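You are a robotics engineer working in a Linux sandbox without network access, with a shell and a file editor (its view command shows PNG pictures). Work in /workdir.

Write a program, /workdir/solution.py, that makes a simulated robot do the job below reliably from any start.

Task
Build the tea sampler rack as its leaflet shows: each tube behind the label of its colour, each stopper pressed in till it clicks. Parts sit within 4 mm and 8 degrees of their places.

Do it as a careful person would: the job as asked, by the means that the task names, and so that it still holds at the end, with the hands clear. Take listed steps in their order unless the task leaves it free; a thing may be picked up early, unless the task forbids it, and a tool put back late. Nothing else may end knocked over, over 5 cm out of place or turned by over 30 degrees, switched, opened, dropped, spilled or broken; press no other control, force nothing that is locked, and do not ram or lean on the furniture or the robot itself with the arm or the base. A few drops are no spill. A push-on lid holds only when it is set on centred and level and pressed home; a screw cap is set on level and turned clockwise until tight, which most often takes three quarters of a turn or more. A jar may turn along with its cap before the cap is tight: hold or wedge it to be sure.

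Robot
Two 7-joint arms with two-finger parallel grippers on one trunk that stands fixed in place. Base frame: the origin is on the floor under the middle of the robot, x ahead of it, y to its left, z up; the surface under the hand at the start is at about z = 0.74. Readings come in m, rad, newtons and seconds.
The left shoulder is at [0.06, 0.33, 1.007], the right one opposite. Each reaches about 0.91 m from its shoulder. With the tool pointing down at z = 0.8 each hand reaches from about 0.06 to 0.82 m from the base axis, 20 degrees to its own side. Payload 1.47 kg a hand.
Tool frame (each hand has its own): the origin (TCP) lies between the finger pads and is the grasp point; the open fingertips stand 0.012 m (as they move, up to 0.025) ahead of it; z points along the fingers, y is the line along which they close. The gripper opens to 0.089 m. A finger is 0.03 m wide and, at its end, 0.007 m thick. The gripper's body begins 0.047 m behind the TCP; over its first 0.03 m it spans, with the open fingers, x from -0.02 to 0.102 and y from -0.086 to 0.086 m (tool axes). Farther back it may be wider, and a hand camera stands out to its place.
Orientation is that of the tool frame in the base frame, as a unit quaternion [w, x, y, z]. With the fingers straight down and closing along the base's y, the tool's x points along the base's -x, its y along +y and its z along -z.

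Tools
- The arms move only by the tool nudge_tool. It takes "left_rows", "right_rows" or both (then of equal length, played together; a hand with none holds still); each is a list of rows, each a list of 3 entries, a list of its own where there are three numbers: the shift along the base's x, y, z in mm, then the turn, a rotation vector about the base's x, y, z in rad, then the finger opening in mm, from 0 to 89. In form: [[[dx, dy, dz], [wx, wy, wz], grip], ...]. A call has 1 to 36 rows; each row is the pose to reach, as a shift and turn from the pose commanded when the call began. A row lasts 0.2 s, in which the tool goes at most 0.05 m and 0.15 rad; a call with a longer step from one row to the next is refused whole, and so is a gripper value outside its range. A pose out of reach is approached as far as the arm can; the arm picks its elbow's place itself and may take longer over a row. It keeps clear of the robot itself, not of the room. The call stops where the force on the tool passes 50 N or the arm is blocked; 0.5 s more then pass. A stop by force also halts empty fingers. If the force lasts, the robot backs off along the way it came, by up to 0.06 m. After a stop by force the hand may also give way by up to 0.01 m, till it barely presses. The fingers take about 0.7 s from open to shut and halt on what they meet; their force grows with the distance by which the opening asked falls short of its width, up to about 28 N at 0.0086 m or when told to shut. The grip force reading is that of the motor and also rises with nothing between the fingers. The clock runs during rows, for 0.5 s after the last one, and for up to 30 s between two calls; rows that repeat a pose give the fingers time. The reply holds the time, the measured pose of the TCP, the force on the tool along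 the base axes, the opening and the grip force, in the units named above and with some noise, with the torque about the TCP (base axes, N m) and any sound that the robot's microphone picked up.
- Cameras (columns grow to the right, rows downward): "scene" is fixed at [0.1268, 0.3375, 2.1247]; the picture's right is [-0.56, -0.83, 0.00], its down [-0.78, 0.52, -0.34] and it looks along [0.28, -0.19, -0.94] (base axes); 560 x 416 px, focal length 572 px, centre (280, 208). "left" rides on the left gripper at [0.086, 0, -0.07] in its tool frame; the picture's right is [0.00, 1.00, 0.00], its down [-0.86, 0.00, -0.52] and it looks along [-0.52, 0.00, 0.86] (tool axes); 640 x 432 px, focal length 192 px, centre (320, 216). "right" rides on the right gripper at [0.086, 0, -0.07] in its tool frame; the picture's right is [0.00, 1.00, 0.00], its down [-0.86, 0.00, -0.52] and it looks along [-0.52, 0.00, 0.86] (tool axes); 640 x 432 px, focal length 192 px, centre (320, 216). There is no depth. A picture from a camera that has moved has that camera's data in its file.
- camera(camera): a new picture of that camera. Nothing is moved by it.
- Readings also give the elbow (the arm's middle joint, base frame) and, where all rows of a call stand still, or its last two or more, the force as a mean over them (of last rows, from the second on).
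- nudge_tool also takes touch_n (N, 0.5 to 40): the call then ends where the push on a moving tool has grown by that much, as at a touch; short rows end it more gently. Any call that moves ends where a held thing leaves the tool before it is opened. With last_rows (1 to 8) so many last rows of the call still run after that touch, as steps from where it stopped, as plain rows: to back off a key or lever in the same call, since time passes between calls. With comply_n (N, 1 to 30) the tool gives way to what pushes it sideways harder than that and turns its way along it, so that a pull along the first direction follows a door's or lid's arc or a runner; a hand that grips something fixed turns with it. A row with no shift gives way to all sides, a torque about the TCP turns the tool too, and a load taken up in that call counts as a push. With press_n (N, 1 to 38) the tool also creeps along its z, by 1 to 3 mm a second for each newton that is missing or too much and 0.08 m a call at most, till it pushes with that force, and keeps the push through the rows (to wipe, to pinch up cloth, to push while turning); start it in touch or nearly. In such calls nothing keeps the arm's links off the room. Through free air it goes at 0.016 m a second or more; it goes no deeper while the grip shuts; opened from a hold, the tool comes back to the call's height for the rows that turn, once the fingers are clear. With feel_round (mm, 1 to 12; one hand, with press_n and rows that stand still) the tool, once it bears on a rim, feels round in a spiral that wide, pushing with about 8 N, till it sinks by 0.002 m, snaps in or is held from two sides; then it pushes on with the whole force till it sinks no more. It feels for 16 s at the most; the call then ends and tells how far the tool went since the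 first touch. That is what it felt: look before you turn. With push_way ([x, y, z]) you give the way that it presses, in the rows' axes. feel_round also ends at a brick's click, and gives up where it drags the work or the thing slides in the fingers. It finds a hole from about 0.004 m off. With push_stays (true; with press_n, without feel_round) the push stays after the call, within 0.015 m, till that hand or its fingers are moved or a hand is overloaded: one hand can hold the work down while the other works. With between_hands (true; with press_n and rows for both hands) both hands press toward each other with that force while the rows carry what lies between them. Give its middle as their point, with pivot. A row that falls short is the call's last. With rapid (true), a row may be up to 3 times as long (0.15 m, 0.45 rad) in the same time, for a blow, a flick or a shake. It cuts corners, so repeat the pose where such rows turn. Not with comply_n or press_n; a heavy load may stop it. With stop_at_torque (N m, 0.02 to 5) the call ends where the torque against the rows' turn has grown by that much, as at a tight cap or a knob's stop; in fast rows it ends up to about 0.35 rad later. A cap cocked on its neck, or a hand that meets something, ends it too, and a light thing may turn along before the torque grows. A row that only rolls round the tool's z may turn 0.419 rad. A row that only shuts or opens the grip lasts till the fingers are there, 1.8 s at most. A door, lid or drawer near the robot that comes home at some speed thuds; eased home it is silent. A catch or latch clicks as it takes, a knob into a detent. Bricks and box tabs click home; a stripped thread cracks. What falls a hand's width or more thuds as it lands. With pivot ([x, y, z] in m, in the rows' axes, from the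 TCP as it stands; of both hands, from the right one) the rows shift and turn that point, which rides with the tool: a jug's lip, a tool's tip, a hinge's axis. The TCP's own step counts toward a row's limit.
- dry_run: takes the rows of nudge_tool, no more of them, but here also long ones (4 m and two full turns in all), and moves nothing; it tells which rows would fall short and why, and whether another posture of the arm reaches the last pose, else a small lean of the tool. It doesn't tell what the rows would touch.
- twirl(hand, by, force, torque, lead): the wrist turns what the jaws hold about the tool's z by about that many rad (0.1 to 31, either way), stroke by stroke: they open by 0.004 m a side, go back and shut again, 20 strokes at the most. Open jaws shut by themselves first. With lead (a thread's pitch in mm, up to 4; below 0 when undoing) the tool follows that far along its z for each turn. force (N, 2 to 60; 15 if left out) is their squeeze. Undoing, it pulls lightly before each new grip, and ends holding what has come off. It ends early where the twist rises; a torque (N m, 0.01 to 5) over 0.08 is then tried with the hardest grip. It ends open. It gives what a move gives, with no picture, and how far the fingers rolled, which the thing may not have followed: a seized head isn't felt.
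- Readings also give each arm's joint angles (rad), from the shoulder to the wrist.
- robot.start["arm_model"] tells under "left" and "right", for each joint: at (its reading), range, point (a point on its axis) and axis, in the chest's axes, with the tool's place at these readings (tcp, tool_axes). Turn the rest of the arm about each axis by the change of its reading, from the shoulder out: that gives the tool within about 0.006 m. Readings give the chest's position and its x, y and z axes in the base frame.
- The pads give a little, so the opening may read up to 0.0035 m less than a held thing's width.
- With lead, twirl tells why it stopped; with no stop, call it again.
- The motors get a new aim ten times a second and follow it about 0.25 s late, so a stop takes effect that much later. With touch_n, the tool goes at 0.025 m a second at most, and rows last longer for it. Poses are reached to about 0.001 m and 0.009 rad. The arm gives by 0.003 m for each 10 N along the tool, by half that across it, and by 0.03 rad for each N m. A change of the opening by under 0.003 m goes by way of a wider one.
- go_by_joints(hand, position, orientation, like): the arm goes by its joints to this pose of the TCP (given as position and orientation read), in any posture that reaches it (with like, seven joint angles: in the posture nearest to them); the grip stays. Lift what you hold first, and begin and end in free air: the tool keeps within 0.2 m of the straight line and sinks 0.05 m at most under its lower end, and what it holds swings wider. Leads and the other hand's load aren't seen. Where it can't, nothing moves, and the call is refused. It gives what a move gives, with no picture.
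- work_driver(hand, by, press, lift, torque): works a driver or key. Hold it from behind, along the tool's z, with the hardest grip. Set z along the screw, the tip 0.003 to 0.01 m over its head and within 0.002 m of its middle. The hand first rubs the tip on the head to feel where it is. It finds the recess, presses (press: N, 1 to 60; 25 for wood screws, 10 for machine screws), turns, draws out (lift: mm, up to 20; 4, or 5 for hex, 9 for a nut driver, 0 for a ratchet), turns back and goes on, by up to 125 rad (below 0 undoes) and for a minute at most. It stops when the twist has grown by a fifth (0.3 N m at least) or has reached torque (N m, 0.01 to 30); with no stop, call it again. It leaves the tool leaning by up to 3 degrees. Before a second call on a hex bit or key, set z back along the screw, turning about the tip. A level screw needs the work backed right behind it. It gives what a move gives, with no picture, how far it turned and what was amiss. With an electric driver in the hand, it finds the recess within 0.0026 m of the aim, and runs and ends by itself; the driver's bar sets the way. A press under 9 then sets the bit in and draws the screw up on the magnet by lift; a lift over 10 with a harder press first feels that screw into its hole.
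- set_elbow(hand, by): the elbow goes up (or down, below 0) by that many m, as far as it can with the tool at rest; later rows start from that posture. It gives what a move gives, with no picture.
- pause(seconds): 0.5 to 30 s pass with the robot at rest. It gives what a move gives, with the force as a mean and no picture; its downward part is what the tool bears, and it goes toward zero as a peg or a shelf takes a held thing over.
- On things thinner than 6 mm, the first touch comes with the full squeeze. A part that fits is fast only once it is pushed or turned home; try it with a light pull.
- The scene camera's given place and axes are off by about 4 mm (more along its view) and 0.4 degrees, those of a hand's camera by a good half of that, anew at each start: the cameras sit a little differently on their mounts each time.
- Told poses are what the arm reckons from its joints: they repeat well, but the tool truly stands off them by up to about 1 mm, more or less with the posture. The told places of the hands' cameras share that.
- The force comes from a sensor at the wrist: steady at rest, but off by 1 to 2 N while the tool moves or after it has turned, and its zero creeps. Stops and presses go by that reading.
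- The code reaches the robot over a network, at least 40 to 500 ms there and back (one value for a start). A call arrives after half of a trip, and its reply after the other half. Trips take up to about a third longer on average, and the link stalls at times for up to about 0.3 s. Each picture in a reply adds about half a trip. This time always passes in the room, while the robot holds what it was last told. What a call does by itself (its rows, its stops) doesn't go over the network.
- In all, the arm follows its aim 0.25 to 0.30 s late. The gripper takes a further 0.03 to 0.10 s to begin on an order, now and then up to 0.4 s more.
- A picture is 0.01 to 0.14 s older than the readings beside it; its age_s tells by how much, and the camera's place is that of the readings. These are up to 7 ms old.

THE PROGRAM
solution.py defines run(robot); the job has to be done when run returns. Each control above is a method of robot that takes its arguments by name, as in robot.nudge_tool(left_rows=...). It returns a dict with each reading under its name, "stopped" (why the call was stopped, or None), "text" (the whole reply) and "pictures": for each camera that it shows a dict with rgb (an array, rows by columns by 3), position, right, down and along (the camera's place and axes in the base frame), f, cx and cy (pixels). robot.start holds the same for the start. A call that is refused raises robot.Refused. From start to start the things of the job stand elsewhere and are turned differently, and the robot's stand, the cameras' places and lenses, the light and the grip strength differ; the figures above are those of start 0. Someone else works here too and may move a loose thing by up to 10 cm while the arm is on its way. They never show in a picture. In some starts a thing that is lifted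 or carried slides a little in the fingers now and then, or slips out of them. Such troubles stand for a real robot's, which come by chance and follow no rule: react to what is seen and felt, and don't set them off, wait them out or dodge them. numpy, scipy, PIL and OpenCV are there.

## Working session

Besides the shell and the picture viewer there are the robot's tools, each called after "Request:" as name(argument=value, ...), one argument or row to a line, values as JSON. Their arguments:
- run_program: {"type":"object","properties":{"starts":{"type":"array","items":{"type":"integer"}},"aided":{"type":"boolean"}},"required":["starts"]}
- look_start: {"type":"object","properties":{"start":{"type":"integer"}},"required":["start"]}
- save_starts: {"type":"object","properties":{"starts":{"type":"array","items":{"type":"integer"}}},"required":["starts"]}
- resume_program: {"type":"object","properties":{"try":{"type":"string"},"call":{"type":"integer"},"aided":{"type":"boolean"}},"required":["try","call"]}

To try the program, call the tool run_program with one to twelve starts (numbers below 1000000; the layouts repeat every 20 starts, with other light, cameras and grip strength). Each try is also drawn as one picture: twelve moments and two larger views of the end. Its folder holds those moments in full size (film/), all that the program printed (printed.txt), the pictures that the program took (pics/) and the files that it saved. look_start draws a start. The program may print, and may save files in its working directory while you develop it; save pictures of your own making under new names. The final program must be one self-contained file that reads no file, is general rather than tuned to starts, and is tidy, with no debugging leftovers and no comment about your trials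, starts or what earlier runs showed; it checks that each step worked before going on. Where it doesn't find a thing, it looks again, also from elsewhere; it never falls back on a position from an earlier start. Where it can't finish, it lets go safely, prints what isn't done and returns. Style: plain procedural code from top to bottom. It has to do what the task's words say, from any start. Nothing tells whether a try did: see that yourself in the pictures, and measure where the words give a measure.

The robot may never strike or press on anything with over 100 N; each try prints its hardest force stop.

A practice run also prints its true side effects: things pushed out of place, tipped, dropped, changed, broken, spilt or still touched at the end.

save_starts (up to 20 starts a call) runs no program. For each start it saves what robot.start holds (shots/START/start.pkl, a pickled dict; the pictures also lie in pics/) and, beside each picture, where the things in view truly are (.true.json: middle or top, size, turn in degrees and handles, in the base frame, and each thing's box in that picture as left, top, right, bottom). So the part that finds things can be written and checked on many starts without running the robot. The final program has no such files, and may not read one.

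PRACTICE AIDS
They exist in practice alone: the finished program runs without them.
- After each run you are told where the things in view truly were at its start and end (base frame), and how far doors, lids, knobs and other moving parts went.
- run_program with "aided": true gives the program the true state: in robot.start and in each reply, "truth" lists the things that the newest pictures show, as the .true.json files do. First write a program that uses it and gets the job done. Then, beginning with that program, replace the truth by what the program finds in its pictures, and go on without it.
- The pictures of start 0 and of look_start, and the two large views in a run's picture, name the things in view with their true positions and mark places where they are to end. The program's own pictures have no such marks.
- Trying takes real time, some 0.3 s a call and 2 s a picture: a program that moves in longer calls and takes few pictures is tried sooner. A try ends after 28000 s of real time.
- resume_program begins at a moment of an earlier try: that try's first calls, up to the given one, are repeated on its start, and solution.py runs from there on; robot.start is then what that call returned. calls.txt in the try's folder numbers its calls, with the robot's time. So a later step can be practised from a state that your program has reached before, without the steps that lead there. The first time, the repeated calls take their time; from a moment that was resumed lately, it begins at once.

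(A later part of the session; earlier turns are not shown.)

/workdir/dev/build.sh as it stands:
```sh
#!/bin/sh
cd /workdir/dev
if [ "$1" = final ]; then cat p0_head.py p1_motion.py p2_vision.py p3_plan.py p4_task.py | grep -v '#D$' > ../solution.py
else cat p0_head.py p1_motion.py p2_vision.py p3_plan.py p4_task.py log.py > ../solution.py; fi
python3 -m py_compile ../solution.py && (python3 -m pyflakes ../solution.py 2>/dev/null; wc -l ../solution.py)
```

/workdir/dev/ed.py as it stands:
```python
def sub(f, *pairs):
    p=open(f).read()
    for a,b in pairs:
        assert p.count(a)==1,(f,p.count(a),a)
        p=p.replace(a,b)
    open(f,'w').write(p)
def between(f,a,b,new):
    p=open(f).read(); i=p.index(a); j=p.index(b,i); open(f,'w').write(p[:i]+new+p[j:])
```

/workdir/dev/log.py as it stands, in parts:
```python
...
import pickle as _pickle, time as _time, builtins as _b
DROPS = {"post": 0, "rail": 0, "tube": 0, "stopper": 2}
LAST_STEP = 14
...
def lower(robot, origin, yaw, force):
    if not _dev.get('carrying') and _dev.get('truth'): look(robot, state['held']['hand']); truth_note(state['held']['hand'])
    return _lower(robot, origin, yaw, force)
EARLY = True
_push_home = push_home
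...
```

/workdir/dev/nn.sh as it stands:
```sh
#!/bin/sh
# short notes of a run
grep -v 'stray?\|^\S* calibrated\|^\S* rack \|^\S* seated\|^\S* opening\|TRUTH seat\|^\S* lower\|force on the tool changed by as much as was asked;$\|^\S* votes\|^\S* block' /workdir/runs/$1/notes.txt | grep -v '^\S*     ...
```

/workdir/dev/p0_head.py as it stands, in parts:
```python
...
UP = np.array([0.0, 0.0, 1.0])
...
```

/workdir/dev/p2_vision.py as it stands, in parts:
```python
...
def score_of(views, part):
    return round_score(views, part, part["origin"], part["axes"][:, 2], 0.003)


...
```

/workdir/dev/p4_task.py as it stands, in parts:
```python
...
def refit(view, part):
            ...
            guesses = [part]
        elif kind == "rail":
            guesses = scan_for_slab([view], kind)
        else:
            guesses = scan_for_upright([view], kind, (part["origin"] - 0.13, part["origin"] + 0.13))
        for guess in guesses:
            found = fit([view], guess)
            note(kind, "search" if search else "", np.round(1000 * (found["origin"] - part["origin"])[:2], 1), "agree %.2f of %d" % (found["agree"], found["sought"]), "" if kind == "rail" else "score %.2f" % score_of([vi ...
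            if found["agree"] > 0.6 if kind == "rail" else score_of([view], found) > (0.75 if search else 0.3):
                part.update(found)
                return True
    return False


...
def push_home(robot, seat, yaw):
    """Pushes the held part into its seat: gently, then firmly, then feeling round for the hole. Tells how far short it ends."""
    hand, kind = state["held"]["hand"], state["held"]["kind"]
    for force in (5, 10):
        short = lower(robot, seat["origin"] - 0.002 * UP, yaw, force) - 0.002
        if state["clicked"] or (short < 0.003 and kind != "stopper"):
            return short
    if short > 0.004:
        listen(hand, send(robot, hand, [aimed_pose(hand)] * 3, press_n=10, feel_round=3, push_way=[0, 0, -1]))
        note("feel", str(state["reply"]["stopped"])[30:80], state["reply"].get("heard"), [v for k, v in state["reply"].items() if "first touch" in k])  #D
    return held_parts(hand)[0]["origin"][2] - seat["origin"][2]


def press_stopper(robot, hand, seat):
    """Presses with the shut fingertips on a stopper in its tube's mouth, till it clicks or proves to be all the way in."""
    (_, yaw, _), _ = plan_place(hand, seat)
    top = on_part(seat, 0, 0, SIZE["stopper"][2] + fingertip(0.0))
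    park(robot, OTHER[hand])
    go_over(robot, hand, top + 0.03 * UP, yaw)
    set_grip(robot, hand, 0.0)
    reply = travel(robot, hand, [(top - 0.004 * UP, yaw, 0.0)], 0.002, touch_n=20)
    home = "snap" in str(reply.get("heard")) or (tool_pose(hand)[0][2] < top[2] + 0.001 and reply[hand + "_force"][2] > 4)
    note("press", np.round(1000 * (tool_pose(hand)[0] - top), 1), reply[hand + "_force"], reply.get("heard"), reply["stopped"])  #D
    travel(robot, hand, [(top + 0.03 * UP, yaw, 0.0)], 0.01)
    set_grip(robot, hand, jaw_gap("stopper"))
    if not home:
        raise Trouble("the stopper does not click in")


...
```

View /workdir/tmp/m.png

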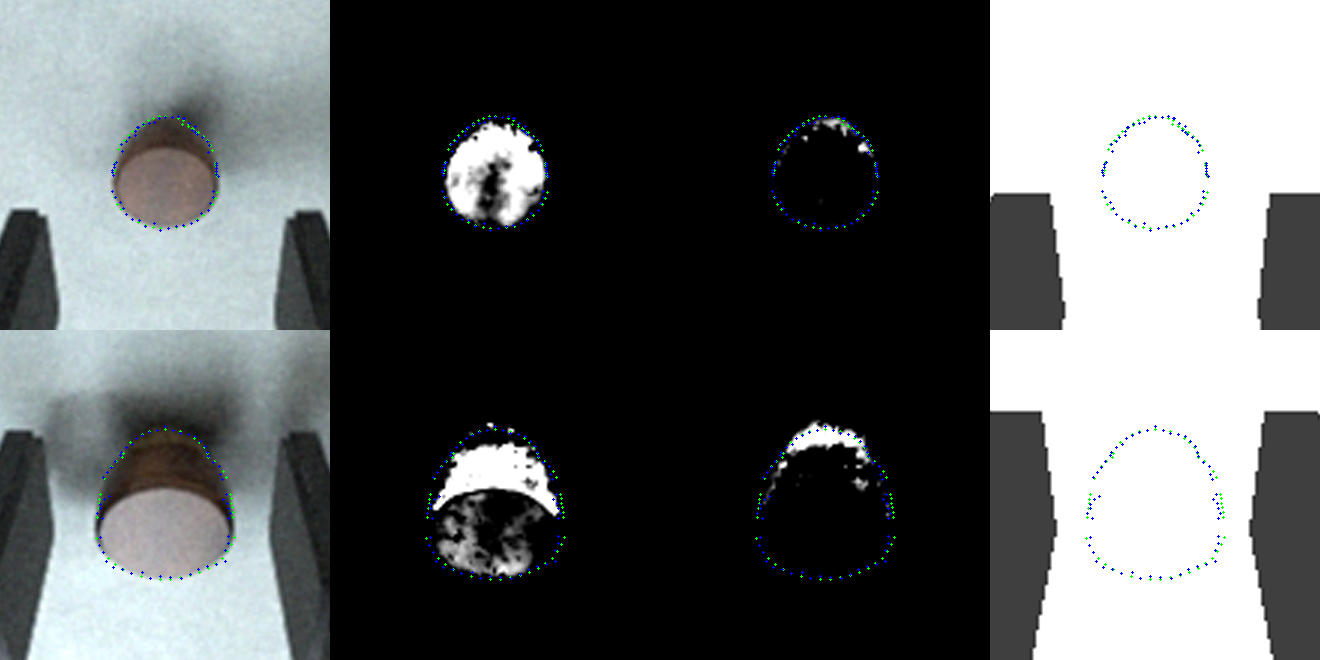

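```bash
cd /workdir/dev; python3 - <<'E'
from ed import *
sub('p4_task.py',
('''            if found["agree"] > 0.6 if kind == "rail" else score_of([view], found) > (0.75 if search else 0.3):
''','''            if found["agree"] + (0.3 if kind == "rail" else score_of([view], found)) > (1.45 if search and kind != "rail" else 0.9):
'''),
('''    for force in (5, 10):
        short = lower(robot, seat["origin"] - 0.002 * UP, yaw, force) - 0.002
''','''    beyond = 0.004 if kind == "stopper" else 0.002  # the arm gives
    for force in (5, 10):
        short = lower(robot, seat["origin"] - beyond * UP, yaw, force) - beyond
'''),
('(top - 0.004 * UP, yaw, 0.0)','(top - 0.006 * UP, yaw, 0.0)'),
('reply[hand + "_force"][2] > 4)','reply[hand + "_force"][2] > 3)'))
sub('log.py',('{"post": 0, "rail": 0, "tube": 0, "stopper": 2}','{"post": 1, "rail": 0, "tube": 1, "stopper": 0}'),('EARLY = True','EARLY = False'))
E
./build.sh
```

```text
1655 ../solution.py
```

Request:
run_program(
  starts=[115,116,117,118,119,120,124],
  aided=true,
)

```text
start 115: the program ran to its end; ended at 954 s after 368 calls; force stops 0; side effects: none; picture: runs/017_start115/film.png
truly, at the start (base frame, m): slate rack foot middle [0.405, 0.028, 0.751], turned 130.0 degrees; rack post middle [0.382, -0.176, 0.779], turned -107.0 degrees; rack post middle [0.525, -0.14, 0.779], turned -127.0 degrees; rack rail middle [0.593, 0.114, 0.745], turned -92.0 degrees; red sample tube middle [0.476, 0.261, 0.803], turned -88.0 degrees; cream sample tube middle [0.419, 0.29, 0.803], turned -88.0 degrees; green sample tube middle [0.474, 0.321, 0.803], turned -88.0 degrees; yellow sample tube middle [0.417, 0.35, 0.803], turned -88.0 degrees; blue sample tube middle [0.473, 0.381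, 0.803], turned -88.0 degrees; tube stopper middle [0.576, -0.125, 0.752], turned -128.0 degrees; tube stopper middle [0.381, -0.268, 0.752], turned -119.0 degrees; tube stopper middle [0.326, -0.15, 0.752], turned 154.0 degrees; tube stopper middle [0.459, -0.159, 0.752], turned -131.0 degrees; tube stopper middle [0.553, -0.265, 0.752], turned -128.0 degrees; filling block middle [0.446, 0.321, 0.754], turned -88.0 degrees; leaflet middle [0.731, -0.17, 0.873], turned 90.0 degrees
truly, at the end (base frame, m): slate rack foot middle [0.405, 0.028, 0.751], turned 130.0 degrees; rack post middle [0.33, 0.119, 0.787], turned -92.0 degrees; rack post middle [0.481, -0.062, 0.787], turned -117.0 degrees; rack rail middle [0.405, 0.028, 0.817], turned -51.0 degrees; red sample tube middle [0.459, -0.036, 0.805], turned -51.0 degrees; cream sample tube middle [0.432, -0.004, 0.805], turned -144.0 degrees; green sample tube middle [0.406, 0.029, 0.805], turned -51.0 degrees; yellow sample tube middle [0.378, 0.061, 0.805], turned -51.0 degrees; blue sample tube middle [0.352, 0.093, 0.805], turned -51.0 degrees; tube stopper middle [0.352, 0.093, 0.864], turned -177.0 degrees; tube stopper middle [0.459, -0.036, 0.864], turned -95.0 degrees; tube stopper middle [0.432, -0.004, 0.864], turned -167.0 degrees; tube stopper middle [0.406, 0.029, 0.864], turned -46.0 degrees; tube stopper middle [0.378, 0.061, 0.864], turned -105.0 degrees; leaflet middle [0.731, -0.17, 0.873], turned 90.0 degrees; filling block middle [0.446, 0.321, 0.754], turned -88.0 degrees
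[57] Trouble: the right hand fell short of its goal (out of reach).
[59] Trouble: the right hand fell short of its goal (out of reach).
[366] The rack is built.
built 13, t=954, real 1270 s

start 116: the program ran to its end; ended at 839 s after 358 calls; force stops 0; side effects: none; picture: runs/017_start116/film.png
truly, at the start (base frame, m): slate rack foot middle [0.35, 0.079, 0.751], turned 85.0 degrees; rack post middle [0.344, -0.128, 0.779], turned -127.0 degrees; rack post middle [0.346, -0.275, 0.779], turned -79.0 degrees; rack rail middle [0.48, -0.029, 0.745], turned 105.0 degrees; red sample tube middle [0.497, 0.305, 0.803], turned -66.0 degrees; cream sample tube middle [0.433, 0.31, 0.803], turned -66.0 degrees; green sample tube middle [0.472, 0.36, 0.803], turned -66.0 degrees; yellow sample tube middle [0.409, 0.365, 0.803], turned -66.0 degrees; blue sample tube middle [0.448, 0.415, 0.803], turned -66.0 degrees; tube stopper middle [0.345, -0.204, 0.752], turned -148.0 degrees; tube stopper middle [0.408, -0.234, 0.752], turned 81.0 degrees; tube stopper middle [0.371, -0.317, 0.752], turned -77.0 degrees; tube stopper middle [0.53, -0.219, 0.752], turned -97.0 degrees; tube stopper middle [0.54, -0.27, 0.752], turned -89.0 degrees; filling block middle [0.447, 0.349, 0.754], turned -66.0 degrees; leaflet middle [0.681, -0.17, 0.873], turned 90.0 degrees
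truly, at the end (base frame, m): slate rack foot middle [0.35, 0.079, 0.751], turned 85.0 degrees; rack post middle [0.34, -0.039, 0.787], turned -95.0 degrees; rack post middle [0.361, 0.196, 0.787], turned 3.0 degrees; rack rail middle [0.35, 0.078, 0.817], turned 85.0 degrees; red sample tube middle [0.343, -0.004, 0.805], turned -94.0 degrees; cream sample tube middle [0.346, 0.037, 0.805], turned 122.0 degrees; green sample tube middle [0.351, 0.079, 0.805], turned 85.0 degrees; yellow sample tube middle [0.354, 0.121, 0.805], turned 85.0 degrees; blue sample tube middle [0.357, 0.162, 0.805], turned 85.0 degrees; tube stopper middle [0.346, 0.037, 0.864], turned -3.0 degrees; tube stopper middle [0.343, -0.004, 0.864], turned 61.0 degrees; tube stopper middle [0.351, 0.079, 0.864], turned 97.0 degrees; tube stopper middle [0.354, 0.121, 0.864], turned 5.0 degrees; tube stopper middle [0.357, 0.162, 0.864], turned 10.0 degrees; filling block middle [0.447, 0.349, 0.754], turned -66.0 degrees
[58] Trouble: the right hand fell short of its goal (out of reach).
[59] Trouble: the right hand fell short of its goal (out of reach).
[60] Trouble: the right hand fell short of its goal (out of reach).
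[61] Trouble: the right hand fell short of its goal (out of reach).
[356] The rack is built.
built 13, t=839, real 1211 s

start 117: the program ran to its end; ended at 842 s after 365 calls; force stops 0; side effects: none; picture: runs/017_start117/film.png
truly, at the start (base frame, m): slate rack foot middle [0.364, 0.029, 0.751], turned 82.0 degrees; rack post middle [0.312, -0.147, 0.779], turned -95.0 degrees; rack post middle [0.338, -0.204, 0.779], turned -63.0 degrees; rack rail middle [0.536, -0.007, 0.745], turned 60.0 degrees; red sample tube middle [0.476, 0.275, 0.803], turned -98.0 degrees; cream sample tube middle [0.425, 0.313, 0.803], turned -98.0 degrees; green sample tube middle [0.484, 0.335, 0.803], turned -98.0 degrees; yellow sample tube middle [0.433, 0.372, 0.803], turned -98.0 degrees; blue sample tube middle [0.493, 0.394, 0.803], turned -98.0 degrees; tube stopper middle [0.452, -0.17, 0.752], turned -75.0 degrees; tube stopper middle [0.578, -0.193, 0.752], turned -95.0 degrees; tube stopper middle [0.397, -0.318, 0.752], turned -97.0 degrees; tube stopper middle [0.529, -0.186, 0.752], turned -64.0 degrees; tube stopper middle [0.528, -0.263, 0.752], turned -92.0 degrees; filling block middle [0.457, 0.339, 0.754], turned -98.0 degrees; leaflet middle [0.742, 0.274, 0.873], turned -91.0 degrees
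truly, at the end (base frame, m): slate rack foot middle [0.364, 0.029, 0.751], turned 82.0 degrees; rack post middle [0.348, -0.088, 0.787], turned -104.0 degrees; rack rail middle [0.364, 0.028, 0.817], turned 82.0 degrees; red sample tube middle [0.353, -0.055, 0.805], turned -89.0 degrees; cream sample tube middle [0.358, -0.013, 0.805], turned -88.0 degrees; green sample tube middle [0.365, 0.028, 0.805], turned -88.0 degrees; yellow sample tube middle [0.37, 0.07, 0.805], turned -98.0 degrees; blue sample tube middle [0.376, 0.112, 0.805], turned -98.0 degrees; tube stopper middle [0.358, -0.013, 0.864], turned -109.0 degrees; tube stopper middle [0.376, 0.112, 0.864], turned -148.0 degrees; tube stopper middle [0.353, -0.055, 0.864], turned -105.0 degrees; tube stopper middle [0.37, 0.07, 0.864], turned -132.0 degrees; tube stopper middle [0.365, 0.028, 0.864], turned -114.0 degrees
[68] A post is not seen in its place.
[74] Trouble: there is no post where one seemed to be.
[363] The rack is built.
built 13, t=842, real 1126 s

start 118: the program ran to its end; ended at 827 s after 340 calls; force stops 0; side effects: none; picture: runs/017_start118/film.png
truly, at the start (base frame, m): slate rack foot middle [0.495, -0.048, 0.751], turned -134.0 degrees; rack post middle [0.451, -0.212, 0.779], turned -62.0 degrees; rack post middle [0.496, -0.268, 0.779], turned -126.0 degrees; rack rail middle [0.68, -0.026, 0.745], turned -89.0 degrees; red sample tube middle [0.687, 0.164, 0.803], turned -98.0 degrees; cream sample tube middle [0.636, 0.201, 0.803], turned -98.0 degrees; green sample tube middle [0.695, 0.223, 0.803], turned -98.0 degrees; yellow sample tube middle [0.644, 0.26, 0.803], turned -98.0 degrees; blue sample tube middle [0.704, 0.282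, 0.803], turned -98.0 degrees; tube stopper middle [0.613, -0.207, 0.752], turned -82.0 degrees; tube stopper middle [0.673, -0.19, 0.752], turned 86.0 degrees; tube stopper middle [0.454, -0.357, 0.752], turned -1.0 degrees; tube stopper middle [0.69, -0.279, 0.752], turned -68.0 degrees; tube stopper middle [0.573, -0.259, 0.752], turned -53.0 degrees; mini tea cake middle [0.46, 0.8, 0.75], turned -75.0 degrees; mini tea cake middle [0.55, 0.79, 0.75], turned -75.0 degrees
truly, at the end (base frame, m): slate rack foot middle [0.495, -0.048, 0.751], turned -134.0 degrees; rack post middle [0.412, -0.132, 0.787], turned -112.0 degrees; rack post middle [0.578, 0.036, 0.787], turned -50.0 degrees; rack rail middle [0.496, -0.048, 0.817], turned -134.0 degrees; red sample tube middle [0.554, 0.012, 0.805], turned -105.0 degrees; cream sample tube middle [0.524, -0.018, 0.805], turned -134.0 degrees; green sample tube middle [0.495, -0.048, 0.805], turned -134.0 degrees; yellow sample tube middle [0.466, -0.078, 0.805], turned -134.0 degrees; blue sample tube middle [0.436, -0.108, 0.805], turned -135.0 degrees; tube stopper middle [0.495, -0.048, 0.864], turned -143.0 degrees; tube stopper middle [0.466, -0.078, 0.864], turned 26.0 degrees; tube stopper middle [0.554, 0.012, 0.864], turned -46.0 degrees; tube stopper middle [0.436, -0.108, 0.864], turned -172.0 degrees; tube stopper middle [0.524, -0.018, 0.864], turned -113.0 degrees; filling block middle [0.668, 0.227, 0.754], turned -98.0 degrees; leaflet middle [0.831, -0.22, 0.873], turned 90.0 degrees
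[338] The rack is built.
built 13, t=827, real 1134 s

start 119: the program ran to its end; ended at 787 s after 337 calls; force stops 0; side effects: none; picture: runs/017_start119/film.png
truly, at the start (base frame, m): slate rack foot middle [0.331, -0.01, 0.751], turned 31.0 degrees; rack post middle [0.248, -0.166, 0.779], turned -99.0 degrees; rack post middle [0.345, -0.159, 0.779], turned -86.0 degrees; rack rail middle [0.522, 0.118, 0.745], turned 85.0 degrees; red sample tube middle [0.367, 0.181, 0.803], turned -83.0 degrees; cream sample tube middle [0.307, 0.203, 0.803], turned -83.0 degrees; green sample tube middle [0.359, 0.24, 0.803], turned -83.0 degrees; yellow sample tube middle [0.3, 0.263, 0.803], turned -83.0 degrees; blue sample tube middle [0.351, 0.3, 0.803], turned -83.0 degrees; tube stopper middle [0.528, -0.124, 0.752], turned -71.0 degrees; tube stopper middle [0.402, -0.209, 0.752], turned -74.0 degrees; tube stopper middle [0.284, -0.326, 0.752], turned -100.0 degrees; tube stopper middle [0.389, -0.261, 0.752], turned -99.0 degrees; tube stopper middle [0.513, -0.229, 0.752], turned -101.0 degrees; leaflet middle [0.681, -0.17, 0.873], turned 90.0 degrees; leaflet middle [0.707, 0.274, 0.873], turned -92.0 degrees
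truly, at the end (base frame, m): slate rack foot middle [0.331, -0.01, 0.751], turned 31.0 degrees; rack post middle [0.431, 0.051, 0.787], turned -112.0 degrees; rack post middle [0.229, -0.071, 0.787], turned -169.0 degrees; rack rail middle [0.33, -0.01, 0.817], turned 31.0 degrees; red sample tube middle [0.259, -0.054, 0.805], turned -145.0 degrees; cream sample tube middle [0.295, -0.032, 0.805], turned 113.0 degrees; green sample tube middle [0.331, -0.01, 0.805], turned -149.0 degrees; yellow sample tube middle [0.366, 0.011, 0.805], turned -149.0 degrees; blue sample tube middle [0.402, 0.033, 0.805], turned -148.0 degrees; tube stopper middle [0.402, 0.033, 0.864], turned 155.0 degrees; tube stopper middle [0.259, -0.054, 0.864], turned -148.0 degrees; tube stopper middle [0.331, -0.01, 0.864], turned -159.0 degrees; tube stopper middle [0.295, -0.032, 0.864], turned -173.0 degrees; tube stopper middle [0.366, 0.011, 0.864], turned 140.0 degrees; filling block middle [0.331, 0.237, 0.754], turned -83.0 degrees; leaflet middle [0.707, 0.274, 0.873], turned -92.0 degrees
[335] The rack is built.
built 13, t=787, real 1155 s

start 120: the program ran to its end; ended at 1204 s after 408 calls; force stops 0; side effects: none; picture: runs/017_start120/film.png
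truly, at the start (base frame, m): slate rack foot middle [0.411, 0.01, 0.751], turned 65.0 degrees; rack post middle [0.35, -0.17, 0.779], turned -60.0 degrees; rack post middle [0.424, -0.317, 0.779], turned -94.0 degrees; rack rail middle [0.568, -0.015, 0.745], turned -102.0 degrees; red sample tube middle [0.511, 0.231, 0.803], turned -115.0 degrees; cream sample tube middle [0.473, 0.281, 0.803], turned -115.0 degrees; green sample tube middle [0.537, 0.285, 0.803], turned -115.0 degrees; yellow sample tube middle [0.498, 0.336, 0.803], turned -115.0 degrees; blue sample tube middle [0.562, 0.34, 0.803], turned -115.0 degrees; tube stopper middle [0.524, -0.195, 0.752], turned -99.0 degrees; tube stopper middle [0.435, -0.274, 0.752], turned -54.0 degrees; tube stopper middle [0.628, -0.283, 0.752], turned -85.0 degrees; tube stopper middle [0.454, -0.208, 0.752], turned -98.0 degrees; tube stopper middle [0.603, -0.347, 0.752], turned -106.0 degrees; filling block middle [0.511, 0.297, 0.754], turned -115.0 degrees; leaflet middle [0.779, 0.234, 0.873], turned -94.0 degrees
truly, at the end (base frame, m): slate rack foot middle [0.411, 0.01, 0.751], turned 65.0 degrees; rack post middle [0.361, -0.097, 0.787], turned -55.0 degrees; rack post middle [0.462, 0.117, 0.787], turned 1.0 degrees; rack rail middle [0.447, 0.084, 0.767], turned -116.0 degrees; red sample tube middle [0.512, 0.23, 0.803], turned -115.0 degrees; cream sample tube middle [0.473, 0.281, 0.803], turned -115.0 degrees; green sample tube middle [0.537, 0.285, 0.803], turned -115.0 degrees; yellow sample tube middle [0.498, 0.336, 0.803], turned -115.0 degrees; blue sample tube middle [0.562, 0.34, 0.803], turned -115.0 degrees; tube stopper middle [0.524, -0.195, 0.752], turned -99.0 degrees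; tube stopper middle [0.435, -0.274, 0.752], turned -54.0 degrees; tube stopper middle [0.628, -0.283, 0.752], turned -85.0 degrees; tube stopper middle [0.454, -0.208, 0.752], turned -98.0 degrees; tube stopper middle [0.603, -0.347, 0.752], turned -106.0 degrees; filling block middle [0.511, 0.297, 0.754], turned -115.0 degrees; leaflet middle [0.779, 0.234, 0.873], turned -94.0 degrees
[114] Trouble: the rail needs a closer look.
[130] A rail is not seen in its place.
[130] A post is not seen in its place.
[138] Trouble: there is no post where one seemed to be.
[159] Trouble: there is no post where one seemed to be.
[187] Trouble: the post is not where it was.
[210] Trouble: there is no post where one seemed to be.
[236] Trouble: the post is not where it was.
[260] Trouble: there is no post where one seemed to be.
[286] Trouble: the post is not where it was.
[308] Trouble: there is no post where one seemed to be.
[330] Trouble: there is no post where one seemed to be.
[356] Trouble: the post is not where it was.
[379] Trouble: there is no post where one seemed to be.
[405] Trouble: there is no post where one seemed to be.
[407] Not done: post, rail, tube, tube, tube, tube, tube, stopper, stopper, 
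built 1, t=1204, real 1562 s

start 124: the program ran to its end; ended at 1250 s after 399 calls; force stops 0; side effects: ws white on the floor; picture: runs/017_start124/film.png
truly, at the start (base frame, m): slate rack foot middle [0.459, -0.027, 0.751], turned 108.0 degrees; rack post middle [0.385, -0.218, 0.779], turned -98.0 degrees; rack post middle [0.395, -0.296, 0.779], turned -111.0 degrees; rack rail middle [0.61, -0.025, 0.745], turned -81.0 degrees; red sample tube middle [0.438, 0.196, 0.803], turned -96.0 degrees; cream sample tube middle [0.385, 0.232, 0.803], turned -96.0 degrees; green sample tube middle [0.444, 0.256, 0.803], turned -96.0 degrees; yellow sample tube middle [0.392, 0.292, 0.803], turned -96.0 degrees; blue sample tube middle [0.45, 0.315, 0.803], turned -96.0 degrees; tube stopper middle [0.475, -0.263, 0.752], turned -179.0 degrees; tube stopper middle [0.45, -0.327, 0.752], turned -114.0 degrees; tube stopper middle [0.52, -0.281, 0.752], turned -84.0 degrees; tube stopper middle [0.592, -0.31, 0.752], turned -88.0 degrees; tube stopper middle [0.613, -0.356, 0.752], turned -92.0 degrees; filling block middle [0.416, 0.259, 0.754], turned -96.0 degrees; leaflet middle [0.781, -0.27, 0.873], turned 90.0 degrees
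truly, at the end (base frame, m): slate rack foot middle [0.458, -0.027, 0.751], turned 107.0 degrees; rack post middle [0.423, 0.086, 0.787], turned 85.0 degrees; rack post middle [0.494, -0.14, 0.787], turned -122.0 degrees; rack rail middle [0.459, -0.027, 0.817], turned -72.0 degrees; red sample tube middle [0.484, -0.107, 0.805], turned -73.0 degrees; cream sample tube middle [0.184, -0.046, 0.073], turned -172.0 degrees; green sample tube middle [0.444, 0.256, 0.803], turned -96.0 degrees; yellow sample tube middle [0.392, 0.292, 0.803], turned -96.0 degrees; blue sample tube middle [0.45, 0.315, 0.803], turned -96.0 degrees; tube stopper middle [0.475, -0.263, 0.752], turned -179.0 degrees; tube stopper middle [0.45, -0.327, 0.752], turned -114.0 degrees; tube stopper middle [0.52, -0.281, 0.752], turned -84.0 degrees; tube stopper middle [0.592, -0.31, 0.752], turned -88.0 degrees; tube stopper middle [0.613, -0.356, 0.752], turned -92.0 degrees; filling block middle [0.416, 0.259, 0.754], turned -96.0 degrees; leaflet middle [0.781, -0.27, 0.873], turned 90.0 degrees
[172] Trouble: there is no tube where one seemed to be.
[193] Trouble: there is no tube where one seemed to be.
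[216] Trouble: there is no tube where one seemed to be.
[240] Trouble: there is no tube where one seemed to be.
[261] Trouble: there is no tube where one seemed to be.
[277] Trouble: no loose tube is to be seen.
[300] Trouble: there is no tube where one seemed to be.
[323] Trouble: there is no tube where one seemed to be.
[338] Trouble: no loose tube is to be seen.
[354] Trouble: no loose tube is to be seen.
[380] Trouble: there is no tube where one seemed to be.
[397] Not done: tube, tube, tube, tube, stopper, stopper, stopper, stopper, 
built 4, t=1250, real 2159 s
```

```bash
cd /workdir/dev; sed -n '/== rail/,/^\[160\]/p' ../runs/017_start120/notes.txt | grep -v 'stray? post.*False' | cut -c1-140 | head -64; ./nn.sh 017_start120 | sed -n '/^\[160\]/,/^\[240\]/p' | grep TRUTH | cut -c1-200; grep 'DEV DROP t' ../runs/017_*/notes.txt
```

```text
[99] == rail (0.0, 0.0) t=239
[102] rail  [-0.5 -0.6] agree 1.00 of 250 
[102] pick rail right turn 2.33 lean 0.00 cost 0.52 [0.545, 0.567, 0.009, 1.651, -0.002, 0.923, -0.819]
[104] rail  [ 3.4 -2. ] agree 0.61 of 211 
[105] opening 0.042
[108] TRUTH held rail [85.1 -0.   0.7] tilt 0 thought 0
[108] rack foot [-0.1  0.2] -0.06 deg agree 1.00 of 56 1
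[109] place rail right turn 2.78 cost 0.34 [0.693, 0.188, 0.077, 2.117, -0.019, 0.834, -0.351]
[110] lower [-0.1  0.1 -0.5] sag [-0.4  0.9] [-0.1, 0.0, -0.5] False None
[111] lower [0.4 0.9 1.3] sag [-0.2  0.4] [-0.3, -0.3, 1.6] False None
[114] TRUTH seat rail [ 35.8  74.7 -50. ] tilt 0 thought 0
[114] seated rail [[2.5, 0.2, -3.2], [5.1, -1.5, -4.9]] agree 0.37
[114] PRINT Trouble: the rail needs a closer look.
[124] rack rail [0.1 0.8] 1.83 deg agree 0.25 of 763 1
[124] rack rail [0.1 0.8] 1.83 deg agree 0.25 of 763 3
[130] rack rail [ 1.4 -0.7] -0.02 deg agree 0.32 of 643 1
[130] seated rail [[0.2, 0.5, 4.5], [1.5, -0.5, 7.5]] agree 0.36
[130] PRINT A rail is not seen in its place.
[130] seated post [-1.2  0.2  4.5] score 0.03
[130] PRINT A post is not seen in its place.
[130] seated post [ 0.5  0.7 -0.4] score 1.00
[130] stray? post None [0.776 0.292 0.76 ] tilt 69 score 0.42 True True
[130] stray? post None [ 0.177 -0.208  0.783] tilt 19 score 0.61 True True
[130] stray? post None [0.486 0.295 0.858] tilt 62 score 0.54 True True
[130] stray? post None [0.391 0.006 0.769] tilt 90 score 0.33 True True
[130] stray? rail None [0.447 0.084 0.767] tilt 0 score 0.86 True True
[130] stray? rail None [0.447 0.084 0.767] tilt 0 score 0.86 True True
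[130] stray? rail None [0.447 0.084 0.767] tilt 1 score 0.85 True True
[130] stray? rail None [0.465 0.122 0.767] tilt 3 score 0.75 True True
[130] stray? rail None [0.465 0.122 0.767] tilt 2 score 0.76 True True
[130] stray? rail None [0.466 0.122 0.766] tilt 4 score 0.73 True True
[130] stray? rail None [0.447 0.084 0.767] tilt 0 score 0.86 True True
[130] stray? rail None [0.447 0.084 0.767] tilt 0 score 0.86 True True
[130] stray? rail None [0.447 0.084 0.767] tilt 0 score 0.86 True True
[130] stray? rail None [0.465 0.121 0.767] tilt 1 score 0.77 True True
[130] stray? rail None [0.465 0.121 0.767] tilt 0 score 0.77 True True
[130] stray? rail None [0.465 0.121 0.767] tilt 1 score 0.76 True True
[130] stray? rail None [0.447 0.084 0.767] tilt 0 score 0.86 True True
[130] stray? rail None [0.447 0.084 0.767] tilt 0 score 0.86 True True
[130] stray? rail None [0.447 0.084 0.767] tilt 0 score 0.86 True True
[130] stray? rail None [0.447 0.084 0.767] tilt 0 score 0.87 True True
[130] stray? rail None [0.447 0.084 0.767] tilt 0 score 0.86 True True
[130] survey ['red', 'cream', 'green', 'yellow', 'blue'] [('bloc', '', [0.512, 0.297], 0.0, ''), ('tube', 'red', [0.513, 0.231], 0.82, ''), 
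[138] TRUTH []
[138] stray? post None [ 0.162 -0.162  0.785] tilt 174 score 0.32 True True
[138] PRINT Trouble: there is no post where one seemed to be.
[153] rack foot [1.5 0.1] -0.62 deg agree 0.47 of 368 1
[153] seated post [0.6 0.9 0. ] score 1.00
[153] stray? post None [0.391 0.005 0.77 ] tilt 90 score 0.33 True True
[153] stray? rail None [0.447 0.084 0.767] tilt 0 score 0.89 True True
[153] stray? rail None [0.447 0.084 0.767] tilt 0 score 0.89 True True
[153] stray? rail None [0.447 0.084 0.767] tilt 0 score 0.89 True True
[153] stray? rail None [0.465 0.121 0.766] tilt 1 score 0.81 True True
[153] stray? rail None [0.465 0.121 0.766] tilt 1 score 0.81 True True
[153] stray? rail None [0.465 0.121 0.766] tilt 1 score 0.81 True True
[153] stray? rail None [0.447 0.084 0.767] tilt 0 score 0.89 True True
[153] stray? rail None [0.447 0.084 0.767] tilt 0 score 0.89 True True
[153] stray? rail None [0.447 0.084 0.767] tilt 0 score 0.89 True True
[153] stray? rail None [0.465 0.121 0.766] tilt 1 score 0.80 True True
[153] stray? rail None [0.465 0.121 0.766] tilt 1 score 0.81 True True
[153] stray? rail None [0.465 0.121 0.766] tilt 1 score 0.80 True True
[153] stray? rail None [0.447 0.084 0.767] tilt 0 score 0.90 True True
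[153] stray? rail None [0.447 0.084 0.767] tilt 0 score 0.89 True True
[153] stray? rail None [0.447 0.084 0.767] tilt 0 score 0.89 True True
../runs/017_start115/notes.txt:[153] DEV DROP tube cream row 19 of 26 [0.428 0.076 0.837]
../runs/017_start116/notes.txt:[153] DEV DROP tube cream row 17 of 26 [0.379 0.139 0.837]
../runs/017_start117/notes.txt:[173] DEV DROP tube cream row 7 of 29 [0.417 0.277 0.866]
../runs/017_start118/notes.txt:[132] DEV DROP tube red row 3 of 20 [0.687 0.163 0.865]
../runs/017_start119/notes.txt:[141] DEV DROP tube cream row 9 of 23 [0.304 0.141 0.847]
../runs/017_start124/notes.txt:[148] DEV DROP tube cream row 21 of 28 [0.45  0.007 0.837]
```

```bash
cd /workdir/dev && ls -la && wc -l p*.py log.py && cat build.sh && cat log.py
```

```text
total 848920
drwxr-xr-x 6 agent agent      4096 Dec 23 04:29 .
drwxr-xr-x 9 agent agent      4096 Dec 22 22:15 ..
drwxr-xr-x 2 agent agent      4096 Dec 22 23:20 bak1
drwxr-xr-x 2 agent agent      4096 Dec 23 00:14 bak2
drwxr-xr-x 2 agent agent      4096 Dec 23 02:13 bak3
drwxr-xr-x 2 agent agent      4096 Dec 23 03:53 bak4
-rw-r--r-- 1 agent agent      1537 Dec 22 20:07 base.py
-rwxr-xr-x 1 agent agent       355 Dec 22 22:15 build.sh
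-rw-r--r-- 1 agent agent 364540218 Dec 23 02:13 c012.pkl
-rw-r--r-- 1 agent agent 345648630 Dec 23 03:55 c014.pkl
-rw-r--r-- 1 agent agent  50402113 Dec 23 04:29 c015.pkl
-rw-r--r-- 1 agent agent      2253 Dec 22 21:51 c1.py
-rw-r--r-- 1 agent agent       703 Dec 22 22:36 calls.py
-rw-r--r-- 1 agent agent 108346728 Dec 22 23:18 cases.pkl
-rw-r--r-- 1 agent agent       774 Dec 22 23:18 cases.py
-rw-r--r-- 1 agent agent      1156 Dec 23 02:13 cases2.py
-rw-r--r-- 1 agent agent      1142 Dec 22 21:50 data.py
-rw-r--r-- 1 agent agent       395 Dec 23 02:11 e1.py
-rw-r--r-- 1 agent agent       270 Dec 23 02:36 ed.py
-rw-r--r-- 1 agent agent      3264 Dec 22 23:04 g2.py
-rw-r--r-- 1 agent agent      1292 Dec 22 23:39 g3.py
-rw-r--r-- 1 agent agent      3039 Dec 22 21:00 gather.py
-rw-r--r-- 1 agent agent      4488 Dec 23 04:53 log.py
-rw-r--r-- 1 agent agent       717 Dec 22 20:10 m1.py
-rw-r--r-- 1 agent agent      1360 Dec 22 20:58 m2.py
-rw-r--r-- 1 agent agent       700 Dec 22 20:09 mont.py
-rwxr-xr-x 1 agent agent       491 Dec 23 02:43 nn.sh
-rw-r--r-- 1 agent agent      2432 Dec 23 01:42 off.py
-rw-r--r-- 1 agent agent      3130 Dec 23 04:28 p0_head.py
-rw-r--r-- 1 agent agent      4557 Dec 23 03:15 p1_motion.py
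-rw-r--r-- 1 agent agent     28332 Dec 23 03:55 p2_vision.py
-rw-r--r-- 1 agent agent      9855 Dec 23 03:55 p3_plan.py
-rw-r--r-- 1 agent agent     34421 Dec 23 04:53 p4_task.py
-rw-r--r-- 1 agent agent       299 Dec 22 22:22 show.py
-rw-r--r-- 1 agent agent       558 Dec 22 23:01 slides.py
-rw-r--r-- 1 agent agent      1034 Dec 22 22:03 t1.py
-rw-r--r-- 1 agent agent      1040 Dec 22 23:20 t10.py
-rw-r--r-- 1 agent agent      1011 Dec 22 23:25 t11.py
-rw-r--r-- 1 agent agent       647 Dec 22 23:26 t12.py
-rw-r--r-- 1 agent agent      2114 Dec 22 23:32 t13.py
-rw-r--r-- 1 agent agent      1582 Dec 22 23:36 t14.py
-rw-r--r-- 1 agent agent      1806 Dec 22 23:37 t15.py
-rw-r--r-- 1 agent agent      1113 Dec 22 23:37 t16.py
-rw-r--r-- 1 agent agent      1542 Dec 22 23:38 t17.py
-rw-r--r-- 1 agent agent      1798 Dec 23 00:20 t18.py
-rw-r--r-- 1 agent agent      2069 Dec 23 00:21 t19.py
-rw-r--r-- 1 agent agent      1315 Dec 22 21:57 t2.py
-rw-r--r-- 1 agent agent       534 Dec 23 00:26 t20.py
-rw-r--r-- 1 agent agent      1730 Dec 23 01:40 t21.py
-rw-r--r-- 1 agent agent      2531 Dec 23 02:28 t22.py
-rw-r--r-- 1 agent agent      1536 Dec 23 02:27 t23.py
-rw-r--r-- 1 agent agent      3166 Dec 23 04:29 t24.py
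-rw-r--r-- 1 agent agent       658 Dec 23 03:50 t25.py
-rw-r--r-- 1 agent agent       354 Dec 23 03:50 t26.py
-rw-r--r-- 1 agent agent      1638 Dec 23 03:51 t27.py
-rw-r--r-- 1 agent agent      2184 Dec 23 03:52 t28.py
-rw-r--r-- 1 agent agent      2093 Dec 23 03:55 t29.py
-rw-r--r-- 1 agent agent       464 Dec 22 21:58 t3.py
-rw-r--r-- 1 agent agent      1000 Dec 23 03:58 t30.py
-rw-r--r-- 1 agent agent      1180 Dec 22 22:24 t4.py
-rw-r--r-- 1 agent agent       768 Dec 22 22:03 t5.py
-rw-r--r-- 1 agent agent      1099 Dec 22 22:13 t6.py
-rw-r--r-- 1 agent agent      1188 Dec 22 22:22 t7.py
-rw-r--r-- 1 agent agent       550 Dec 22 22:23 t8.py
-rw-r--r-- 1 agent agent      1011 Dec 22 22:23 t9.py
-rw-r--r-- 1 agent agent      1239 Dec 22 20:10 vis.py
-rw-r--r-- 1 agent agent       408 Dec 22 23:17 z1.py
-rw-r--r-- 1 agent agent       534 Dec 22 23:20 z2.py
-rw-r--r-- 1 agent agent       292 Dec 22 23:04 z3.py
   58 p0_head.py
  120 p1_motion.py
  531 p2_vision.py
  191 p3_plan.py
  666 p4_task.py
   89 log.py
 1655 total
#!/bin/sh
cd /workdir/dev
if [ "$1" = final ]; then cat p0_head.py p1_motion.py p2_vision.py p3_plan.py p4_task.py | grep -v '#D$' > ../solution.py
else cat p0_head.py p1_motion.py p2_vision.py p3_plan.py p4_task.py log.py > ../solution.py; fi
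python3 -m py_compile ../solution.py && (python3 -m pyflakes ../solution.py 2>/dev/null; wc -l ../solution.py)


# ---- DEV HARNESS ----
import pickle as _pickle, time as _time, builtins as _b
DROPS = {"post": 1, "rail": 0, "tube": 1, "stopper": 0}
LAST_STEP = 14
TIME_OUT = 1600
_dev = {}
def note(*a):
    if 'nf' not in _dev: _dev['nf'] = open('notes.txt', 'w')
    _b.print('[%d]' % _dev.get('n', 0), *a, file=_dev['nf'], flush=True)
def print(*a):
    note('PRINT', *a)
    s = ' '.join(map(str, a))[:70]
    if 'slipped' not in s or not any(DROPS.values()): _b.print('[%d]' % _dev.get('n', 0), s)
def dev_stop():
    return len(state['built']) >= LAST_STEP or state['reply']['t'] > TIME_OUT
def truth_note(hand, seat=None, everything=False):
    tr = _dev.get('truth')
    if not tr: return
    if everything:
        P = tool_pose(hand)[0]
        note('TRUTH', [(t['name'][-7:], t['centre'], t['tilt']) for t in tr if t.get('tilt') or np.hypot(*(t['centre'] - P)[:2]) < 0.03]); return
    p = seat or held_parts(hand)[0]
    c = middle_of(p)
    ts = [t for t in tr if t['name'].endswith(p['kind'])]
    if not ts: return
    t = min(ts, key=lambda t: np.linalg.norm(c - t['centre']))
    e = 1000 * (np.array(t['centre']) - c)
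    note('TRUTH', 'seat' if seat else 'held', p['kind'], np.round(e if seat else e @ tool_pose(hand)[1], 1), 'tilt', t['tilt'], 'thought %.0f' % np.degrees(np.arccos(min(1, p['axes'][2, 2]))))
class _Logged:
    def __init__(self, robot):
        self._r = robot; self.start = robot.start; self.Refused = robot.Refused
        self.f = open('log.pkl', 'wb'); _dev['n'] = 0
        _dev['rng'] = np.random.default_rng(int(robot.start['pictures']['left']['rgb'].sum()))
        _dev['left'] = dict(DROPS)
        self._dump('start', {}, robot.start)
    def _dump(self, name, kw, r):
        r = dict(r); r['pictures'] = {c: {**p, 'rgb': cv2.imencode('.png', p['rgb'])[1]} for c, p in r.get('pictures', {}).items()}
        if name == 'camera':
            r['state'] = {k: v for k, v in state.items() if k not in ('reply', 'first views')}
            _dev['truth'] = r.get('truth')
        _pickle.dump((name, kw, r), self.f); self.f.flush()
    def _maybe_drop(self, name, fn, kw):
        h = state.get('held')
        if name == 'nudge_tool' and h and _dev.get('carrying') and _dev['left'][h['kind']] and set(kw) == {h['hand'] + '_rows'}:
            key = h['hand'] + '_rows'; rows = kw[key]
            if len(rows) > 8 and _dev["rng"].random() < (0.8 if h["kind"] in ("post", "rail") else 0.45):
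                k = int(_dev['rng'].integers(1, len(rows) - 1)); _dev['left'][h['kind']] -= 1; _dev['dropped'] = 1
                wide = 1000 * SIZE[h['kind']][1] + 8
                fn(**{key: rows[:k] + [[a, b, wide] for a, b, _ in rows[k:k + 3]]})
                r = dict(fn(**{key: [[[0, 0, z], [0, 0, 0], wide] for z in (20, 40, 60, 60)] + [[[0, 0, 60], [0, 0, 0], 0.0]]})); r['stopped'] = 'DEV DROP'
                note('DEV DROP', h['kind'], h['colour'], 'row', k, 'of', len(rows), np.round(state['aim'][h['hand']]['point'] + 0.001 * np.array(rows[k][0]) - GRASP[h['kind']] * UP, 3))
                return r
        return fn(**kw)
    def __getattr__(self, name):
        fn = getattr(self._r, name)
        def call(**kw):
            r = self._maybe_drop(name, fn, kw); _dev['n'] += 1
            self._dump(name, kw, r)
            if r.get('heard') or r.get('stopped'): note('   t=%s heard=%s stopped=%s' % (r.get('t'), r.get('heard'), str(r.get('stopped'))[:80]))
            return r
        return call
_fit_in = fit_in
def fit_in(robot, slot):
    _dev['carrying'] = True
    try: _fit_in(robot, slot)
    finally: _dev['carrying'] = False
_lower = lower
def lower(robot, origin, yaw, force):
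    if not _dev.get('carrying') and _dev.get('truth'): look(robot, state['held']['hand']); truth_note(state['held']['hand'])
    return _lower(robot, origin, yaw, force)
EARLY = False
_push_home = push_home
def push_home(robot, seat, yaw):
    n = _dev['pushes'] = _dev.get('pushes', 0) + (seat['kind'] == 'stopper')
    if EARLY and n in (1, 2):
        _push_home(robot, {**seat, 'origin': seat['origin'] + (0.007 if n == 1 else 0.0095) * UP}, yaw); note('EARLY', state['clicked'])
        return 0.005
    short = _push_home(robot, seat, yaw)
    if EARLY and n == 3: state['clicked'] = False; note('DEAF')
    return short
_run = run
def run(robot):
    t0 = _time.time()
    try:
        _run(_Logged(robot))
    finally:
        _b.print('built %d, t=%.0f, real %.0f s' % (len(state.get('built', [])), state['reply']['t'], _time.time() - t0))
```

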